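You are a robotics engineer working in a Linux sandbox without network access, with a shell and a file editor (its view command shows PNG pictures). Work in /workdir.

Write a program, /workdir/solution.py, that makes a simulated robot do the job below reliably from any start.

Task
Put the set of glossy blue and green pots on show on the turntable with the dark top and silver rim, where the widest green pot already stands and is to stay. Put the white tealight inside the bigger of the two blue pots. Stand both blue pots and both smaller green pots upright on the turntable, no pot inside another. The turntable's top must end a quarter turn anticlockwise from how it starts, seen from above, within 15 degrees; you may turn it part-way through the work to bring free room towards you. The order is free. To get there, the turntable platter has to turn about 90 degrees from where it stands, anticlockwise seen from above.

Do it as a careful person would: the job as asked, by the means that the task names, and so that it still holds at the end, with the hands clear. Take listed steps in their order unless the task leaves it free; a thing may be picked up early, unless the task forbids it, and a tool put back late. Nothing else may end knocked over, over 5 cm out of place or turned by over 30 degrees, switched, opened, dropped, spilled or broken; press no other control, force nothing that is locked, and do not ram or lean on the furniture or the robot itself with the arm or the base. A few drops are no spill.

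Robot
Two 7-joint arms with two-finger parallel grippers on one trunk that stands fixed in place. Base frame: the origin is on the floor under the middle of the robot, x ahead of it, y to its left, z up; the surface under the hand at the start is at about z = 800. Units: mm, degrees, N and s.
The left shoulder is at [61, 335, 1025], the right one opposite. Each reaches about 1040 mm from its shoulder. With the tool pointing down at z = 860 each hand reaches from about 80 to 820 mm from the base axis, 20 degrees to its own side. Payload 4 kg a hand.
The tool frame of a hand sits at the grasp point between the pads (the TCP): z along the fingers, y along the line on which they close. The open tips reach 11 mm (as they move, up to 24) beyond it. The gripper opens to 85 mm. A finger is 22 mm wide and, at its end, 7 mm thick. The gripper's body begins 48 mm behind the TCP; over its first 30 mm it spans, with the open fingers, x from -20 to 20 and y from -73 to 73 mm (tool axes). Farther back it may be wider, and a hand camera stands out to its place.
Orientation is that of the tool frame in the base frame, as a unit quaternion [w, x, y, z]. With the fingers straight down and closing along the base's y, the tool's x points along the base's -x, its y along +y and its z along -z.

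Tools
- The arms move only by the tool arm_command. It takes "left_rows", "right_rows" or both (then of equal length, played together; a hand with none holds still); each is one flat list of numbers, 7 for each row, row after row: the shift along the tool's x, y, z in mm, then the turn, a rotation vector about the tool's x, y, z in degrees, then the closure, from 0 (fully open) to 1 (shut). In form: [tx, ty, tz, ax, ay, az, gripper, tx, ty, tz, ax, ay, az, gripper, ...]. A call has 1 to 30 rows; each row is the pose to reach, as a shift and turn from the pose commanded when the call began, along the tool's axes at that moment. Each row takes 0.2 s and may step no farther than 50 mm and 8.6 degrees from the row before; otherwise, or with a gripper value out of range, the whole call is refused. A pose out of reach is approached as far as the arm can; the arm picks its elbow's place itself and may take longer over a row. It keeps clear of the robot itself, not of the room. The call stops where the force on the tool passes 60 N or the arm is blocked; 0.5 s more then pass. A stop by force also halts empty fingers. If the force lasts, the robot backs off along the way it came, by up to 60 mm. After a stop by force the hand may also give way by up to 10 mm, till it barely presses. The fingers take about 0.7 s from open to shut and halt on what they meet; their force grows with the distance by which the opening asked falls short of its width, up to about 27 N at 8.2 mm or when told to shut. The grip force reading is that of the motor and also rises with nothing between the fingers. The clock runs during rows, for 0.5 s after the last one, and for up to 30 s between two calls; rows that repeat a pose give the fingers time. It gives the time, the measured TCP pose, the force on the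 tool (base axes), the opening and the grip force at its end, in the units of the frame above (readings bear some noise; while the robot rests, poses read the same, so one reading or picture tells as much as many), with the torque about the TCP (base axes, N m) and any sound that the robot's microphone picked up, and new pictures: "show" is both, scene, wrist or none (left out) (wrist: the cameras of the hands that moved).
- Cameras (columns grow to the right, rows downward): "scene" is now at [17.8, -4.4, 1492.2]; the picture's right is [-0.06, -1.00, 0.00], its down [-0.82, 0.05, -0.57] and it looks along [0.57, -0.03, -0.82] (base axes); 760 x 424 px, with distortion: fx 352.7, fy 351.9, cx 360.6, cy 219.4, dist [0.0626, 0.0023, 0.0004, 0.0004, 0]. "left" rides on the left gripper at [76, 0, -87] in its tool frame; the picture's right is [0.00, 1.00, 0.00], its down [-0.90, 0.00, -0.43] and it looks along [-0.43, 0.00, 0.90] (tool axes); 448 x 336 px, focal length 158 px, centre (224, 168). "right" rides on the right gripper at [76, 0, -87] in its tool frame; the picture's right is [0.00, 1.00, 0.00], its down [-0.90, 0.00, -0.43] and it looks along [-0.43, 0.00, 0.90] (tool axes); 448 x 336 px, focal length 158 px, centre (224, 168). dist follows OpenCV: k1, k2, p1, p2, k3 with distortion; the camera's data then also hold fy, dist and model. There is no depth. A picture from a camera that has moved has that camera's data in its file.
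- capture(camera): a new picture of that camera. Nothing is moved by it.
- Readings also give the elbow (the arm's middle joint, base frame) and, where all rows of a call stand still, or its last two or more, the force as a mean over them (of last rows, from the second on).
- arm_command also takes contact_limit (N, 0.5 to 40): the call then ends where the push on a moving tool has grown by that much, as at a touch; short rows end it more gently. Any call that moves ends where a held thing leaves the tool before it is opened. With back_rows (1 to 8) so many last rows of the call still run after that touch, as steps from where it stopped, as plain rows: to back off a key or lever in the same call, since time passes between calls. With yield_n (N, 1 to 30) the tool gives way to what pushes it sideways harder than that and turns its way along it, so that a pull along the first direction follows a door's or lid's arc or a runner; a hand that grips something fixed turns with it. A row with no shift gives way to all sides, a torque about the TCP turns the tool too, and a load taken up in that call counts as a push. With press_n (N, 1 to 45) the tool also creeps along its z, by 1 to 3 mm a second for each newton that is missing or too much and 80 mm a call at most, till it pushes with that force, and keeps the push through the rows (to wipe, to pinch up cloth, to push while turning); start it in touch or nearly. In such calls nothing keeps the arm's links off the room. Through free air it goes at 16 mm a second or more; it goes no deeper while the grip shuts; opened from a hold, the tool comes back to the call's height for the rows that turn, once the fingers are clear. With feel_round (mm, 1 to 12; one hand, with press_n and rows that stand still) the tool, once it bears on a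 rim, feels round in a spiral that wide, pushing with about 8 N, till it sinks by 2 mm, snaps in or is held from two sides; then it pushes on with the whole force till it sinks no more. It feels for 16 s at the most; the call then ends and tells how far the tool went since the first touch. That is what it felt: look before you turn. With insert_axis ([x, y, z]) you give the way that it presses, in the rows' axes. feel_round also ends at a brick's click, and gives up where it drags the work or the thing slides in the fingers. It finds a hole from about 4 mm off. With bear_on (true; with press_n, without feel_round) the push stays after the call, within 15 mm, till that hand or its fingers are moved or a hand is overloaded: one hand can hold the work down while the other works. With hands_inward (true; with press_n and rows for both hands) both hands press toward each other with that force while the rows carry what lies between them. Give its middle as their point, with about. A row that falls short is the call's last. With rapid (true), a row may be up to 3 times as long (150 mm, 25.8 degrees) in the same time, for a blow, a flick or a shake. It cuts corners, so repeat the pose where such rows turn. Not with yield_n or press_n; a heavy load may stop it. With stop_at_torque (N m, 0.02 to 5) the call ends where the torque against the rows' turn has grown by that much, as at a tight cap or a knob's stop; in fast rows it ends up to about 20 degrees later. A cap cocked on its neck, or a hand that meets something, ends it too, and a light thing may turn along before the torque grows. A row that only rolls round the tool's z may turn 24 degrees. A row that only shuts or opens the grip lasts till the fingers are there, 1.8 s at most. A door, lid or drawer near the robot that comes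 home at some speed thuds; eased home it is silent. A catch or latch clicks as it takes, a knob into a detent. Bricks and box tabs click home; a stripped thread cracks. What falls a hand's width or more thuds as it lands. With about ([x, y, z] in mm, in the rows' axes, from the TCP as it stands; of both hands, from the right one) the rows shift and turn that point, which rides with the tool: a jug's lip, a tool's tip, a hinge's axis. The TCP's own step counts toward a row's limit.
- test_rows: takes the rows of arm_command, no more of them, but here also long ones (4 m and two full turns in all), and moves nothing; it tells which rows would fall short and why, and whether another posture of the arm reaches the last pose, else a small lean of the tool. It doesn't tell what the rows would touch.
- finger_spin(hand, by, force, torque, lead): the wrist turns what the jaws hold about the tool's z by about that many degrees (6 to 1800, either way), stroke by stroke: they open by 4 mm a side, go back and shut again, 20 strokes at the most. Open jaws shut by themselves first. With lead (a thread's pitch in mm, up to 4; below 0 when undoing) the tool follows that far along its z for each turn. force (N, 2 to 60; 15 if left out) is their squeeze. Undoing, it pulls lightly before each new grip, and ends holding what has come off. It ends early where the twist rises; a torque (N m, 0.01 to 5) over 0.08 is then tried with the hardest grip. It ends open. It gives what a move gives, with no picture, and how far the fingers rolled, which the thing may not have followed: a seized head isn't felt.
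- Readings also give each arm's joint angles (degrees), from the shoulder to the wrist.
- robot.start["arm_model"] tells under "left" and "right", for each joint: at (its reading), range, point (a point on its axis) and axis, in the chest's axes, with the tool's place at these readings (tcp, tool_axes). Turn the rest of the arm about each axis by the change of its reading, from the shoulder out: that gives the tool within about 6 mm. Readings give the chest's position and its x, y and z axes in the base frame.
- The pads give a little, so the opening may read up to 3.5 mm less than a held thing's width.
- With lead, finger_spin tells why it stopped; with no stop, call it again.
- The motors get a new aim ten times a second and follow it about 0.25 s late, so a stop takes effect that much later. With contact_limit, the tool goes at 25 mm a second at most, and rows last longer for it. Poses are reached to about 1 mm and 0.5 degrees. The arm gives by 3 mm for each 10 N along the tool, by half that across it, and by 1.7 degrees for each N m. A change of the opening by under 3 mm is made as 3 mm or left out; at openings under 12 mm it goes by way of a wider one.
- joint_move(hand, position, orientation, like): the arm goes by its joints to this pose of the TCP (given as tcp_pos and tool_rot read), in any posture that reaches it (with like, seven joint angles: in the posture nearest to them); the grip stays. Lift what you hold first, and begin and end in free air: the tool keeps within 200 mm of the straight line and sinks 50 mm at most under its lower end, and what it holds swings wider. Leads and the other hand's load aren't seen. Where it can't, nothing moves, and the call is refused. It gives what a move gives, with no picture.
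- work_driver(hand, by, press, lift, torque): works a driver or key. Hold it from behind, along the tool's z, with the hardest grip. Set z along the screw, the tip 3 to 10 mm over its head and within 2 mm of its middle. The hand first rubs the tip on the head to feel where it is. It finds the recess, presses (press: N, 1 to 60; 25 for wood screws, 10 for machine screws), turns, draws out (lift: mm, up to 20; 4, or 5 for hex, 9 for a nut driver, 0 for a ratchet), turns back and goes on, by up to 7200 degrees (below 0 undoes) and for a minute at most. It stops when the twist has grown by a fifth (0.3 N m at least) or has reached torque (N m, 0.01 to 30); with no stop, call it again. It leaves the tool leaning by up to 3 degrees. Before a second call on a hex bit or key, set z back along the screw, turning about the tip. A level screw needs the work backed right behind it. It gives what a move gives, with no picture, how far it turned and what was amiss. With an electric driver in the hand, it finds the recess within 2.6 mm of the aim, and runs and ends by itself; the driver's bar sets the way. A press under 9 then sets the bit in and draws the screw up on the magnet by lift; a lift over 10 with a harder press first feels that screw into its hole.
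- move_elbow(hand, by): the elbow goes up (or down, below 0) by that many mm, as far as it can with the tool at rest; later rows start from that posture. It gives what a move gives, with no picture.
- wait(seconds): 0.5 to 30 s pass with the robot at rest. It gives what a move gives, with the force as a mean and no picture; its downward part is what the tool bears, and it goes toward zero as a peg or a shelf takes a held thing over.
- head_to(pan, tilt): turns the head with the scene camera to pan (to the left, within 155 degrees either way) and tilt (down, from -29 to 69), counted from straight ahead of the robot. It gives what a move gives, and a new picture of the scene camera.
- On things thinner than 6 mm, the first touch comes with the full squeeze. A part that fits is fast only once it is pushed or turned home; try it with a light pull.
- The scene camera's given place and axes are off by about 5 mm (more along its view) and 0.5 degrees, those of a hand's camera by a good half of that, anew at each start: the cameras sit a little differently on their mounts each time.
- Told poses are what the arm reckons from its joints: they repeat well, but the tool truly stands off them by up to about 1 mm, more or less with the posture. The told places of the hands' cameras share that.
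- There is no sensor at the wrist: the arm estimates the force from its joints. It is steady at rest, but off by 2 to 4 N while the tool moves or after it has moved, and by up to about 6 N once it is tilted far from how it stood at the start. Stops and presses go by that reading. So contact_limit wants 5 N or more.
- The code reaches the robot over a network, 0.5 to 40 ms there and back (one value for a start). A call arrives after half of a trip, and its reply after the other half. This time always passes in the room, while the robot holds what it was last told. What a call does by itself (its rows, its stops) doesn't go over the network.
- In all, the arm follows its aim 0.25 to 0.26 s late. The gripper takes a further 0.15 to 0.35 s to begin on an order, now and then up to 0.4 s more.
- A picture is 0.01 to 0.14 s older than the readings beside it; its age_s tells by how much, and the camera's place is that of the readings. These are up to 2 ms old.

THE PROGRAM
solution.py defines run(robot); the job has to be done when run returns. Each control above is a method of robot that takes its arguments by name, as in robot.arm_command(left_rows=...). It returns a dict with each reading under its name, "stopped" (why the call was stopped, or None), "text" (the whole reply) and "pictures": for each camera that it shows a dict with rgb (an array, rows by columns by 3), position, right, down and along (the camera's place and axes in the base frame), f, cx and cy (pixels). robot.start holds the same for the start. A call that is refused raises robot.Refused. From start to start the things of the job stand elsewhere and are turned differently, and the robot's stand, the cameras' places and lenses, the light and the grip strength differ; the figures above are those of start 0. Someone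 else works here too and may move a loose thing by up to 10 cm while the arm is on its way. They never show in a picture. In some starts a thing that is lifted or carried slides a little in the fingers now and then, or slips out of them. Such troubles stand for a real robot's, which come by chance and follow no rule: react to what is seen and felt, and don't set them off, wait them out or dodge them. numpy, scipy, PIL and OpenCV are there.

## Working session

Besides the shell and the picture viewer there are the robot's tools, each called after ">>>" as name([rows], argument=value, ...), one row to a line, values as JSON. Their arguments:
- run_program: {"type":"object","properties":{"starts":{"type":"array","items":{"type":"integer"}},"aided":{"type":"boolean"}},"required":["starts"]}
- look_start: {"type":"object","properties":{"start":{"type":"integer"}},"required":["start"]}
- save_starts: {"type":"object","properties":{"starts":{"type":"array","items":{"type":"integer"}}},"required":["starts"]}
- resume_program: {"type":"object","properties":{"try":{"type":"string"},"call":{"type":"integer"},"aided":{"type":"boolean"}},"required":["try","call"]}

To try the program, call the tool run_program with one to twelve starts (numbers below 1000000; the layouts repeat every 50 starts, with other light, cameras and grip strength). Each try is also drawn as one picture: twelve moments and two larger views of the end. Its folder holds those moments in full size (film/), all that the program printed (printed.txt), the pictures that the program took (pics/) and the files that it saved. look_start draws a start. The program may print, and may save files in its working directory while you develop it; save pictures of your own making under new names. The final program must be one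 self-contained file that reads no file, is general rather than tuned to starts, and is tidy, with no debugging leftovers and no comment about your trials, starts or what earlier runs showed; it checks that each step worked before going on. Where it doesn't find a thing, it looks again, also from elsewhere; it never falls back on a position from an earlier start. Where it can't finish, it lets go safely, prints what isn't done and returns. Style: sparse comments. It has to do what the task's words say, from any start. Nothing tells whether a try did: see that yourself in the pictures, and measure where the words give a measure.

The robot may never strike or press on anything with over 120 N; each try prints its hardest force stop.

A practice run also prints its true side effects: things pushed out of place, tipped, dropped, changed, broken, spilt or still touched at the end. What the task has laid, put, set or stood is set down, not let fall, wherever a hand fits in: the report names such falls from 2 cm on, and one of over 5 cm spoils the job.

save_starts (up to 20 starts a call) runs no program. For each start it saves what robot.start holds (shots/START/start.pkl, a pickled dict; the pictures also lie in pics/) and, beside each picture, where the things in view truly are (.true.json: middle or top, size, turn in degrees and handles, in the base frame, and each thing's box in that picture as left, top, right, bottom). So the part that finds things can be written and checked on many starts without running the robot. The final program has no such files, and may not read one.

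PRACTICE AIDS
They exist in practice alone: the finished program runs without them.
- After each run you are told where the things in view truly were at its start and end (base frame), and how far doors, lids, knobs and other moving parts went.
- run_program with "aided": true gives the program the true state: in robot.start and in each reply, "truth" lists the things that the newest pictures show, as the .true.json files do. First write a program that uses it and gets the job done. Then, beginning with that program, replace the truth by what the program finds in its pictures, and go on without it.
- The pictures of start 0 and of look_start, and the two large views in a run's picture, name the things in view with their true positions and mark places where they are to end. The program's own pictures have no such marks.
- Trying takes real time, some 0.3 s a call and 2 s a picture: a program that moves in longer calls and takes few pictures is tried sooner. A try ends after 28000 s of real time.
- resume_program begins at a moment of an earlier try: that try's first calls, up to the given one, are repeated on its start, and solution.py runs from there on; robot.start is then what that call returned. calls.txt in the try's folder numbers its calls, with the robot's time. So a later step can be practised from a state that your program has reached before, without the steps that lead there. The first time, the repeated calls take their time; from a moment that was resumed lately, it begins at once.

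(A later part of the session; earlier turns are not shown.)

>>> run_program(starts=[30,31,32,33,34])

```text
start 30: the program ran to its end; ended at 278 s after 149 calls; force stops 0; side effects: none; picture: runs/025_start30/film.png
truly, at the start (base frame, mm): tealight middle [352.0, -524.0, 808.0], turned -56.0 degrees; large round pot middle [380.0, -226.0, 827.0], turned -74.0 degrees; top of the turntable top [880.0, 0.0, 925.0], turned -90.0 degrees; small round pot middle [470.0, -94.0, 821.0], turned -105.0 degrees; small round pot middle [426.0, 129.0, 821.0], turned -17.0 degrees; turntable platter middle [880.0, 0.0, 919.0], turned to -0.0 degrees (shut 0.0, open 90.0); slant-mouthed pot middle [323.0, -99.0, 818.0], turned -102.0 degrees; rolling pin middle [535.0, -340.0, 828.0], turned -90.0 degrees; wooden rib middle [580.0, 81.0, 803.0], turned -20.0 degrees; cut-out clay disc middle [630.0, -330.0, 809.0], turned -90.0 degrees; scrap dish middle [650.0, -330.0, 818.0], turned -90.0 degrees; cut-out clay disc middle [650.0, -350.0, 809.0], turned -90.0 degrees; cut-out clay disc middle [670.0, -330.0, 809.0], turned -90.0 degrees; drill clutch ring middle [663.0, 408.0, 958.0], turned to 320.4 degrees (shut 0.0, open 320.0); cordless drill middle [608.0, 399.0, 893.0], turned 10.0 degrees; drill chuck with its bit middle [700.0, 415.0, 958.0], turned to 0.0 degrees (shut 0.0, open 90.0)
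truly, at the end (base frame, mm): tealight middle [965.0, 5.0, 938.0], turned 180.0 degrees; large round pot middle [966.0, 6.0, 952.0], turned 82.0 degrees; top of the turntable top [880.0, 0.0, 925.0], turned 1.0 degrees; small round pot middle [921.0, -76.0, 946.0], turned 10.0 degrees; small round pot middle [836.0, -74.0, 946.0], turned -61.0 degrees; turntable platter middle [880.0, 0.0, 919.0], turned to 90.9 degrees (shut 0.0, open 90.0); slant-mouthed pot middle [793.0, -3.0, 943.0], turned 152.0 degrees; water bowl middle [370.0, 680.0, 831.0], turned -90.0 degrees; wheel speed dial middle [520.0, 622.0, 854.0], turned to 0.0 degrees (shut 0.0, open 240.0); stirring stick middle [300.0, -760.0, 802.0], turned -92.0 degrees; liner brush middle [383.0, -760.0, 805.0], turned -89.0 degrees; mop brush middle [350.0, -760.0, 805.0], turned -92.0 degrees; round brush middle [416.0, -760.0, 805.0], turned -86.0 degrees; water spray bottle trigger middle [479.0, -951.0, 980.0], turned to -0.0 degrees (shut 0.0, open 20.0); bisque test tile middle [520.0, -620.0, 804.0], turned -90.0 degrees; bisque test tile middle [520.0, -720.0, 804.0], turned -90.0 degrees
truly, parts that move: turntable platter turns from 0 (shut) to 90 (open) degrees: -0 at the start, -0 to 91.3 on the way, 90.9 at the end; drill clutch ring turns from 0 (shut) to 320 (open) degrees: 320.4 at the start, 320.4 to 320.4 on the way, 320.4 at the end; drill chuck with its bit turns from 0 (shut) to 90 (open) degrees: 0 at the start, 0 to 0 on the way, 0 at the end; wheel speed dial turns from 0 (shut) to 240 (open) degrees: 0 at the start, 0 to 0 on the way, 0 at the end; water spray bottle trigger turns from 0 (shut) to 20 (open) degrees: -0 at the start, -0 to -0 on the way, -0 at the end; wheel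 direction switch slides from 0 (shut) to 12 (open) mm: -0 at the start, -0 to -0 on the way, -0 at the end; drill direction selector slides from -4 (shut) to 4 (open) mm: 4 at the start, 4 to 4 on the way, 4 at the end
Done; the platter has turned 91 degrees.

start 31: the program ran to its end; ended at 288 s after 155 calls; force stops 0; side effects: none; picture: runs/025_start31/film.png
truly, at the start (base frame, mm): tealight middle [508.0, -421.0, 808.0], turned 141.0 degrees; large round pot middle [352.0, -304.0, 827.0], turned 101.0 degrees; top of the turntable top [930.0, 0.0, 925.0], turned -90.0 degrees; small round pot middle [379.0, -16.0, 821.0], turned -102.0 degrees; small round pot middle [465.0, 397.0, 821.0], turned 3.0 degrees; turntable platter middle [930.0, 0.0, 919.0], turned to -0.0 degrees (shut 0.0, open 90.0); slant-mouthed pot middle [381.0, -185.0, 818.0], turned -21.0 degrees; wooden rib middle [680.0, 223.0, 803.0], turned -20.0 degrees; rolling pin middle [585.0, -340.0, 828.0], turned -90.0 degrees; cordless drill middle [658.0, 399.0, 893.0], turned 10.0 degrees; drill trigger middle [687.0, 404.0, 915.0], slid to -0.0 (shut 0.0, open 8.0); drill clutch ring middle [713.0, 409.0, 958.0], turned to 320.4 degrees (shut 0.0, open 320.0); drill chuck with its bit middle [750.0, 415.0, 958.0], turned to 0.0 degrees (shut 0.0, open 90.0)
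truly, at the end (base frame, mm): tealight middle [1017.0, 3.0, 938.0], turned -69.0 degrees; large round pot middle [1017.0, 4.0, 952.0], turned 131.0 degrees; top of the turntable top [930.0, 0.0, 925.0], turned -3.0 degrees; small round pot middle [970.0, -79.0, 946.0], turned -133.0 degrees; small round pot middle [883.0, -75.0, 946.0], turned -38.0 degrees; turntable platter middle [930.0, 0.0, 919.0], turned to 87.3 degrees (shut 0.0, open 90.0); slant-mouthed pot middle [843.0, -3.0, 943.0], turned -113.0 degrees; water bowl middle [420.0, 680.0, 831.0], turned -90.0 degrees; stirring stick middle [350.0, -760.0, 802.0], turned -92.0 degrees; wheel speed dial middle [570.0, 622.0, 854.0], turned to 0.0 degrees (shut 0.0, open 240.0); mop brush middle [400.0, -760.0, 805.0], turned -92.0 degrees; liner brush middle [433.0, -760.0, 805.0], turned -89.0 degrees; round brush middle [466.0, -760.0, 805.0], turned -86.0 degrees; water spray bottle trigger middle [530.0, -951.0, 980.0], turned to -0.0 degrees (shut 0.0, open 20.0); wheel direction switch middle [571.0, 788.0, 850.0], slid to -0.0 (shut 0.0, open 12.0); bisque test tile middle [570.0, -620.0, 804.0], turned -90.0 degrees
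truly, parts that move: turntable platter turns from 0 (shut) to 90 (open) degrees: -0 at the start, -0.9 to 87.6 on the way, 87.3 at the end; drill trigger slides from 0 (shut) to 8 (open) mm: -0 at the start, -0 to -0 on the way, -0 at the end; drill clutch ring turns from 0 (shut) to 320 (open) degrees: 320.4 at the start, 320.4 to 320.4 on the way, 320.4 at the end; drill chuck with its bit turns from 0 (shut) to 90 (open) degrees: 0 at the start, 0 to 0 on the way, 0 at the end; wheel speed dial turns from 0 (shut) to 240 (open) degrees: 0 at the start, 0 to 0 on the way, 0 at the end; wheel direction switch slides from 0 (shut) to 12 (open) mm: -0 at the start, -0 to -0 on the way, -0 at the end; wheel power switch slides from 0 (shut) to 12 (open) mm: -0 at the start, -0 to -0 on the way, -0 at the end; water spray bottle trigger turns from 0 (shut) to 20 (open) degrees: -0 at the start, -0 to -0 on the way, -0 at the end
Looking again: the small blue pot has been moved.
Done; the platter has turned 90 degrees.

start 32: the program ran to its end; ended at 287 s after 155 calls; force stops 0; side effects: none; picture: runs/025_start32/film.png
truly, at the start (base frame, mm): tealight middle [294.0, -288.0, 808.0], turned 37.0 degrees; large round pot middle [484.0, -34.0, 827.0], turned -37.0 degrees; top of the turntable top [880.0, 50.0, 925.0], turned -90.0 degrees; small round pot middle [420.0, 168.0, 821.0], turned 53.0 degrees; small round pot middle [341.0, 532.0, 821.0], turned 170.0 degrees; turntable platter middle [880.0, 50.0, 919.0], turned to -0.0 degrees (shut 0.0, open 90.0); slant-mouthed pot middle [299.0, 70.0, 818.0], turned -85.0 degrees; rolling pin middle [535.0, -290.0, 828.0], turned -90.0 degrees; cut-out clay disc middle [630.0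, -280.0, 809.0], turned -90.0 degrees; cut-out clay disc middle [650.0, -260.0, 809.0], turned -90.0 degrees; scrap dish middle [650.0, -280.0, 818.0], turned -90.0 degrees; wooden rib middle [522.0, 272.0, 803.0], turned -20.0 degrees; cut-out clay disc middle [650.0, -300.0, 809.0], turned -90.0 degrees; cut-out clay disc middle [670.0, -280.0, 809.0], turned -90.0 degrees; drill clutch ring middle [663.0, 458.0, 958.0], turned to 320.4 degrees (shut 0.0, open 320.0); cordless drill middle [608.0, 449.0, 893.0], turned 10.0 degrees
truly, at the end (base frame, mm): large round pot middle [967.0, 59.0, 952.0], turned -3.0 degrees; top of the turntable top [880.0, 50.0, 925.0], turned 2.0 degrees; small round pot middle [926.0, -25.0, 946.0], turned 80.0 degrees; small round pot middle [838.0, -30.0, 946.0], turned 122.0 degrees; turntable platter middle [880.0, 50.0, 919.0], turned to 92.0 degrees (shut 0.0, open 90.0); slant-mouthed pot middle [792.0, 40.0, 943.0], turned 171.0 degrees; water bowl middle [370.0, 730.0, 831.0], turned -90.0 degrees; wheel speed dial middle [520.0, 672.0, 854.0], turned to 0.0 degrees (shut 0.0, open 240.0); water spray bottle trigger middle [479.0, -901.0, 980.0], turned to -0.0 degrees (shut 0.0, open 20.0); stirring stick middle [300.0, -710.0, 802.0], turned -92.0 degrees; mop brush middle [350.0, -710.0, 805.0], turned -92.0 degrees; liner brush middle [383.0, -710.0, 805.0], turned -89.0 degrees; round brush middle [416.0, -710.0, 805.0], turned -86.0 degrees; bisque test tile middle [520.0, -570.0, 804.0], turned -90.0 degrees; bisque test tile middle [520.0, -670.0, 804.0], turned -90.0 degrees; drill clutch ring middle [663.0, 458.0, 958.0], turned to 320.4 degrees (shut 0.0, open 320.0)
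truly, parts that move: turntable platter turns from 0 (shut) to 90 (open) degrees: -0 at the start, -0.7 to 92 on the way, 92 at the end; drill clutch ring turns from 0 (shut) to 320 (open) degrees: 320.4 at the start, 320.4 to 320.4 on the way, 320.4 at the end; wheel speed dial turns from 0 (shut) to 240 (open) degrees: 0 at the start, 0 to 0 on the way, 0 at the end; drill direction selector slides from -4 (shut) to 4 (open) mm: 4 at the start, 4 to 4 on the way, 4 at the end; water spray bottle trigger turns from 0 (shut) to 20 (open) degrees: -0 at the start, -0 to -0 on the way, -0 at the end; drill chuck with its bit turns from 0 (shut) to 90 (open) degrees: 0 at the start, 0 to 0 on the way, 0 at the end; wheel direction switch slides from 0 (shut) to 12 (open) mm: -0 at the start, -0 to -0 on the way, -0 at the end; drill trigger slides from 0 (shut) to 8 (open) mm: -0 at the start, -0 to -0 on the way, -0 at the end
Looking again: the middle green pot has been moved.
Done; the platter has turned 94 degrees.

start 33: the program ran to its end; ended at 279 s after 159 calls; force stops 0; side effects: none; picture: runs/025_start33/film.png
truly, at the start (base frame, mm): tealight middle [337.0, -507.0, 808.0], turned -98.0 degrees; large round pot middle [307.0, -169.0, 827.0], turned 158.0 degrees; top of the turntable top [830.0, 0.0, 925.0], turned -90.0 degrees; small round pot middle [444.0, 103.0, 821.0], turned 92.0 degrees; small round pot middle [297.0, 315.0, 821.0], turned 22.0 degrees; turntable platter middle [830.0, 0.0, 919.0], turned to -0.0 degrees (shut 0.0, open 90.0); slant-mouthed pot middle [356.0, 41.0, 818.0], turned -128.0 degrees; rolling pin middle [485.0, -340.0, 828.0], turned -90.0 degrees; cut-out clay disc middle [580.0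, -330.0, 809.0], turned -90.0 degrees; cut-out clay disc middle [600.0, -310.0, 809.0], turned -90.0 degrees; scrap dish middle [600.0, -330.0, 818.0], turned -90.0 degrees; cut-out clay disc middle [600.0, -350.0, 809.0], turned -90.0 degrees; cut-out clay disc middle [620.0, -330.0, 809.0], turned -90.0 degrees; wooden rib middle [467.0, 222.0, 803.0], turned -20.0 degrees; drill clutch ring middle [613.0, 408.0, 958.0], turned to 320.4 degrees (shut 0.0, open 320.0); cordless drill middle [558.0, 399.0, 893.0], turned 10.0 degrees
truly, at the end (base frame, mm): tealight middle [917.0, 5.0, 938.0], turned -80.0 degrees; large round pot middle [915.0, 5.0, 952.0], turned -174.0 degrees; top of the turntable top [830.0, 0.0, 925.0], turned -2.0 degrees; small round pot middle [870.0, -74.0, 946.0], turned 179.0 degrees; small round pot middle [785.0, -78.0, 946.0], turned -30.0 degrees; turntable platter middle [830.0, 0.0, 919.0], turned to 88.3 degrees (shut 0.0, open 90.0); slant-mouthed pot middle [744.0, -2.0, 943.0], turned 135.0 degrees; wheel speed dial middle [470.0, 622.0, 854.0], turned to 0.0 degrees (shut 0.0, open 240.0); water bowl middle [320.0, 680.0, 831.0], turned -90.0 degrees; wheel direction switch middle [471.0, 788.0, 850.0], slid to -0.0 (shut 0.0, open 12.0); bisque test tile middle [470.0, -620.0, 804.0], turned -90.0 degrees; liner brush middle [333.0, -760.0, 805.0], turned -89.0 degrees; water spray bottle trigger middle [429.0, -951.0, 980.0], turned to -0.0 degrees (shut 0.0, open 20.0); mop brush middle [300.0, -760.0, 805.0], turned -92.0 degrees; round brush middle [366.0, -760.0, 805.0], turned -86.0 degrees; stirring stick middle [250.0, -760.0, 802.0], turned -92.0 degrees
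truly, parts that move: turntable platter turns from 0 (shut) to 90 (open) degrees: -0 at the start, -0 to 89 on the way, 88.3 at the end; drill clutch ring turns from 0 (shut) to 320 (open) degrees: 320.4 at the start, 320.4 to 320.4 on the way, 320.4 at the end; wheel speed dial turns from 0 (shut) to 240 (open) degrees: 0 at the start, 0 to 0 on the way, 0 at the end; wheel direction switch slides from 0 (shut) to 12 (open) mm: -0 at the start, -0 to -0 on the way, -0 at the end; water spray bottle trigger turns from 0 (shut) to 20 (open) degrees: -0 at the start, -0 to -0 on the way, -0 at the end; drill direction selector slides from -4 (shut) to 4 (open) mm: 4 at the start, 4 to 4 on the way, 4 at the end; drill chuck with its bit turns from 0 (shut) to 90 (open) degrees: 0 at the start, 0 to 0 on the way, 0 at the end; wheel power switch slides from 0 (shut) to 12 (open) mm: -0 at the start, -0 to -0 on the way, -0 at the end
Looking again: the tealight has been moved.
Done; the platter has turned 90 degrees.

start 34: the program ran to its end; ended at 307 s after 178 calls; force stops 0; side effects: none; picture: runs/025_start34/film.png
truly, at the start (base frame, mm): tealight middle [305.0, -485.0, 808.0], turned -71.0 degrees; large round pot middle [374.0, -331.0, 827.0], turned 65.0 degrees; top of the turntable top [830.0, -50.0, 925.0], turned -90.0 degrees; small round pot middle [332.0, -78.0, 821.0], turned 150.0 degrees; small round pot middle [286.0, 199.0, 821.0], turned 134.0 degrees; turntable platter middle [830.0, -50.0, 919.0], turned to -0.0 degrees (shut 0.0, open 90.0); slant-mouthed pot middle [232.0, -124.0, 818.0], turned -74.0 degrees; drill clutch ring middle [613.0, 358.0, 958.0], turned to 320.4 degrees (shut 0.0, open 320.0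); wooden rib middle [530.0, 2.0, 803.0], turned -20.0 degrees; cordless drill middle [558.0, 349.0, 893.0], turned 10.0 degrees; drill chuck with its bit middle [650.0, 365.0, 958.0], turned to 0.0 degrees (shut 0.0, open 90.0); rolling pin middle [485.0, -390.0, 828.0], turned -90.0 degrees; cut-out clay disc middle [580.0, -380.0, 809.0], turned -90.0 degrees; scrap dish middle [600.0, -380.0, 818.0], turned -90.0 degrees; cut-out clay disc middle [600.0, -400.0, 809.0], turned -90.0 degrees; cut-out clay disc middle [620.0, -380.0, 809.0], turned -90.0 degrees
truly, at the end (base frame, mm): tealight middle [914.0, -45.0, 938.0], turned 60.0 degrees; large round pot middle [914.0, -44.0, 952.0], turned 112.0 degrees; top of the turntable top [830.0, -50.0, 925.0], turned 0.0 degrees; small round pot middle [872.0, -124.0, 946.0], turned 123.0 degrees; small round pot middle [784.0, -120.0, 946.0], turned 78.0 degrees; turntable platter middle [830.0, -50.0, 919.0], turned to 90.4 degrees (shut 0.0, open 90.0); slant-mouthed pot middle [743.0, -53.0, 943.0], turned 139.0 degrees; water bowl middle [320.0, 630.0, 831.0], turned -90.0 degrees; wheel speed dial middle [470.0, 572.0, 854.0], turned to 0.0 degrees (shut 0.0, open 240.0); bisque test tile middle [470.0, -670.0, 804.0], turned -90.0 degrees; liner brush middle [333.0, -810.0, 805.0], turned -89.0 degrees; bisque test tile middle [470.0, -770.0, 804.0], turned -90.0 degrees; stirring stick middle [250.0, -810.0, 802.0], turned -92.0 degrees; mop brush middle [300.0, -810.0, 805.0], turned -92.0 degrees; round brush middle [366.0, -810.0, 805.0], turned -86.0 degrees; wheel head middle [700.0, 660.0, 946.0], turned to -0.0 degrees (shut 0.0, open 90.0)
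truly, parts that move: turntable platter turns from 0 (shut) to 90 (open) degrees: -0 at the start, -0.3 to 91.2 on the way, 90.4 at the end; drill clutch ring turns from 0 (shut) to 320 (open) degrees: 320.4 at the start, 320.4 to 320.4 on the way, 320.4 at the end; drill chuck with its bit turns from 0 (shut) to 90 (open) degrees: 0 at the start, 0 to 0 on the way, 0 at the end; wheel speed dial turns from 0 (shut) to 240 (open) degrees: 0 at the start, 0 to 0 on the way, 0 at the end; wheel head turns from 0 (shut) to 90 (open) degrees: -0 at the start, -0 to -0 on the way, -0 at the end; wheel direction switch slides from 0 (shut) to 12 (open) mm: -0 at the start, -0 to -0 on the way, -0 at the end; wheel power switch slides from 0 (shut) to 12 (open) mm: -0 at the start, -0 to -0 on the way, -0 at the end; drill direction selector slides from -4 (shut) to 4 (open) mm: 4 at the start, 4 to 4 on the way, 4 at the end
Looking again: stopped in row 3 (left hand): the held thing left the tool; the commanded pose is now the measured one.
Done; the platter has turned 91 degrees.
```

View /workdir/runs/025_start32/film.png

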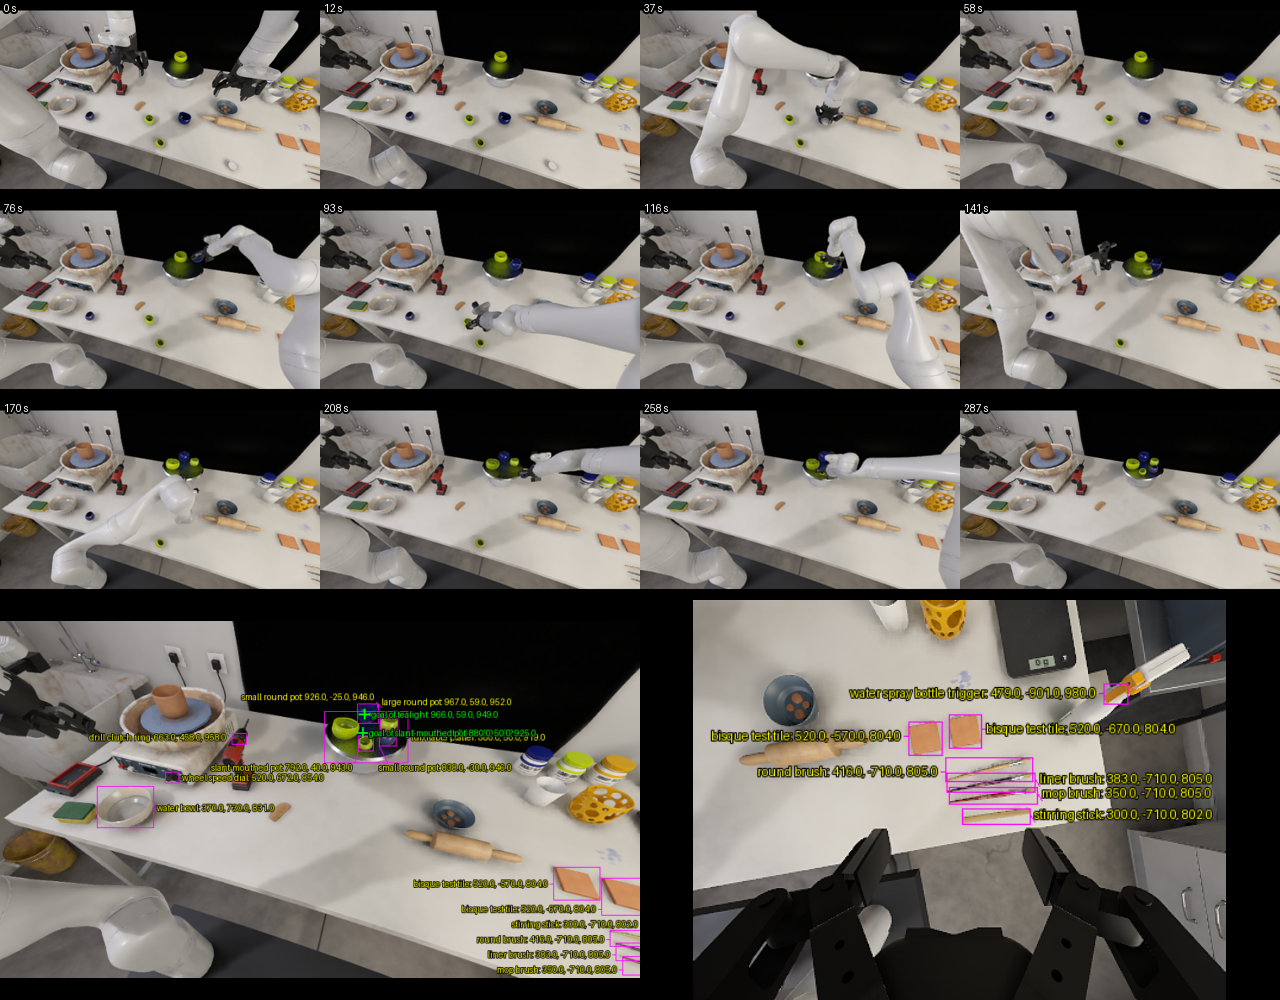

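```bash
cd /workdir && ls runs/025_start32 runs/025_start32/pics runs/025_start32/film | tr '\n' ' '; head -5 runs/025_start32/calls.txt; cat runs/025_start32/pics/$(ls runs/025_start32/pics | grep json | tail -1)
```

```text
runs/025_start32: calls.txt film film.png pics printed.txt solution.py  runs/025_start32/film: 00_0s.png 01_12s.png 02_37s.png 03_58s.png 04_76s.png 05_93s.png 06_116s.png 07_141s.png 08_170s.png 09_208s.png 10_258s.png 11_287s.png  runs/025_start32/pics: 000_left.json 000_left.png 000_right.json 000_right.png 000_scene.json 000_scene.png 005_scene.json 005_scene.png 006_left.json 006_left.png 007_right.json 007_right.png 010_left.json 010_left.png 015_left.json 015_left.png 017_left.json 017_left.png 020_left.json 020_left.png 025_left.json 025_left.png 029_left.json 029_left.png 039_left.json 039_left.png 046_right.json 046_right.png 049_right.json 049_right.png 051_right.json 051_right.png 056_right.json 056_right.png 065_right.json 065_right.png 068_right.json 068_right.png 073_right.json 073_right.png 075_right.json 075_right.png 084_right.json 084_right.png 086_right.json 086_right.png 088_right.json 088_right.png 093_right.json 093_right.png 102_right.json 102_right.png 104_right.json 104_right.png 132_right.json 132_right.png 137_right.json 137_right.png 139_right.json 139_right.png 141_right.json 141_right.png 146_right.json 146_right.png 154_right.json 154_right.png 156_right.json 156_right.png 161_right.json 161_right.png 163_right.json 163_right.png 165_right.json 165_right.png 170_right.json 170_right.png 178_right.json 178_right.png 180_right.json 180_right.png 184_left.json 184_left.png 187_right.json 187_right.png 1 6.4 s joint_move
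2 11.7 s joint_move
3 11.7 s capture
4 11.8 s capture
5 11.9 s capture
{"position": [660.3, -52.8, 1200.1], "right": [0.4241, -0.9056, 0.0033], "down": [-0.8526, -0.4005, -0.3356], "along": [0.3052, 0.1395, -0.942], "f": 158.3, "cx": 224.0, "cy": 168.0, "age_s": 0.015}
```

```bash
cd /workdir && cat > endv.py <<'E'
import sys,glob,json,numpy as np,cv2
tiles=[]
for d in sorted(g for a in sys.argv[1:] for g in glob.glob(f'runs/{a}*')):
    js=sorted(glob.glob(d+'/pics/*_[lr]*.json'))
    row=[]
    for j in js[-2:]:
        m=json.load(open(j)); im=cv2.imread(j[:-5]+'.png')
        c=im[10:170,134:314]
        c=(255*(c/255.)**0.6).astype(np.uint8)
        row.append(cv2.resize(c,None,fx=1.7,fy=1.7,interpolation=cv2.INTER_CUBIC))
    t=np.vstack(row); cv2.putText(t,d.split('_')[-1],(4,18),0,0.6,(0,255,255),2); tiles.append(t)
cv2.imwrite('v/s.png',np.hstack(tiles))
E
python3 endv.py 025
```

```text
(no output)
```

View /workdir/v/s.png

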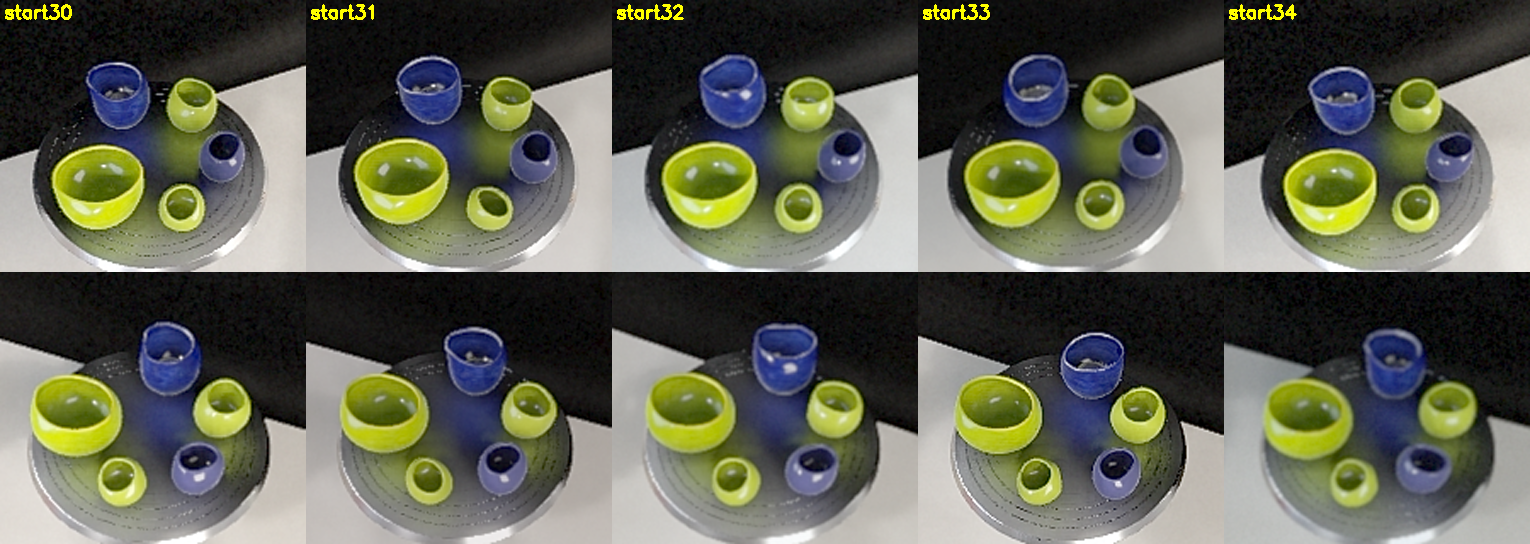

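```bash
cd /workdir && python3 - <<'E'
import cv2,numpy as np
t=[(255*(cv2.imread(f'runs/025_start32/pics/{n}.png')/255.)**0.65).astype(np.uint8) for n in ('073_right','075_right','102_right')]
cv2.imwrite('v/s.png',np.hstack(t))
E
```

```text
(no output)
```

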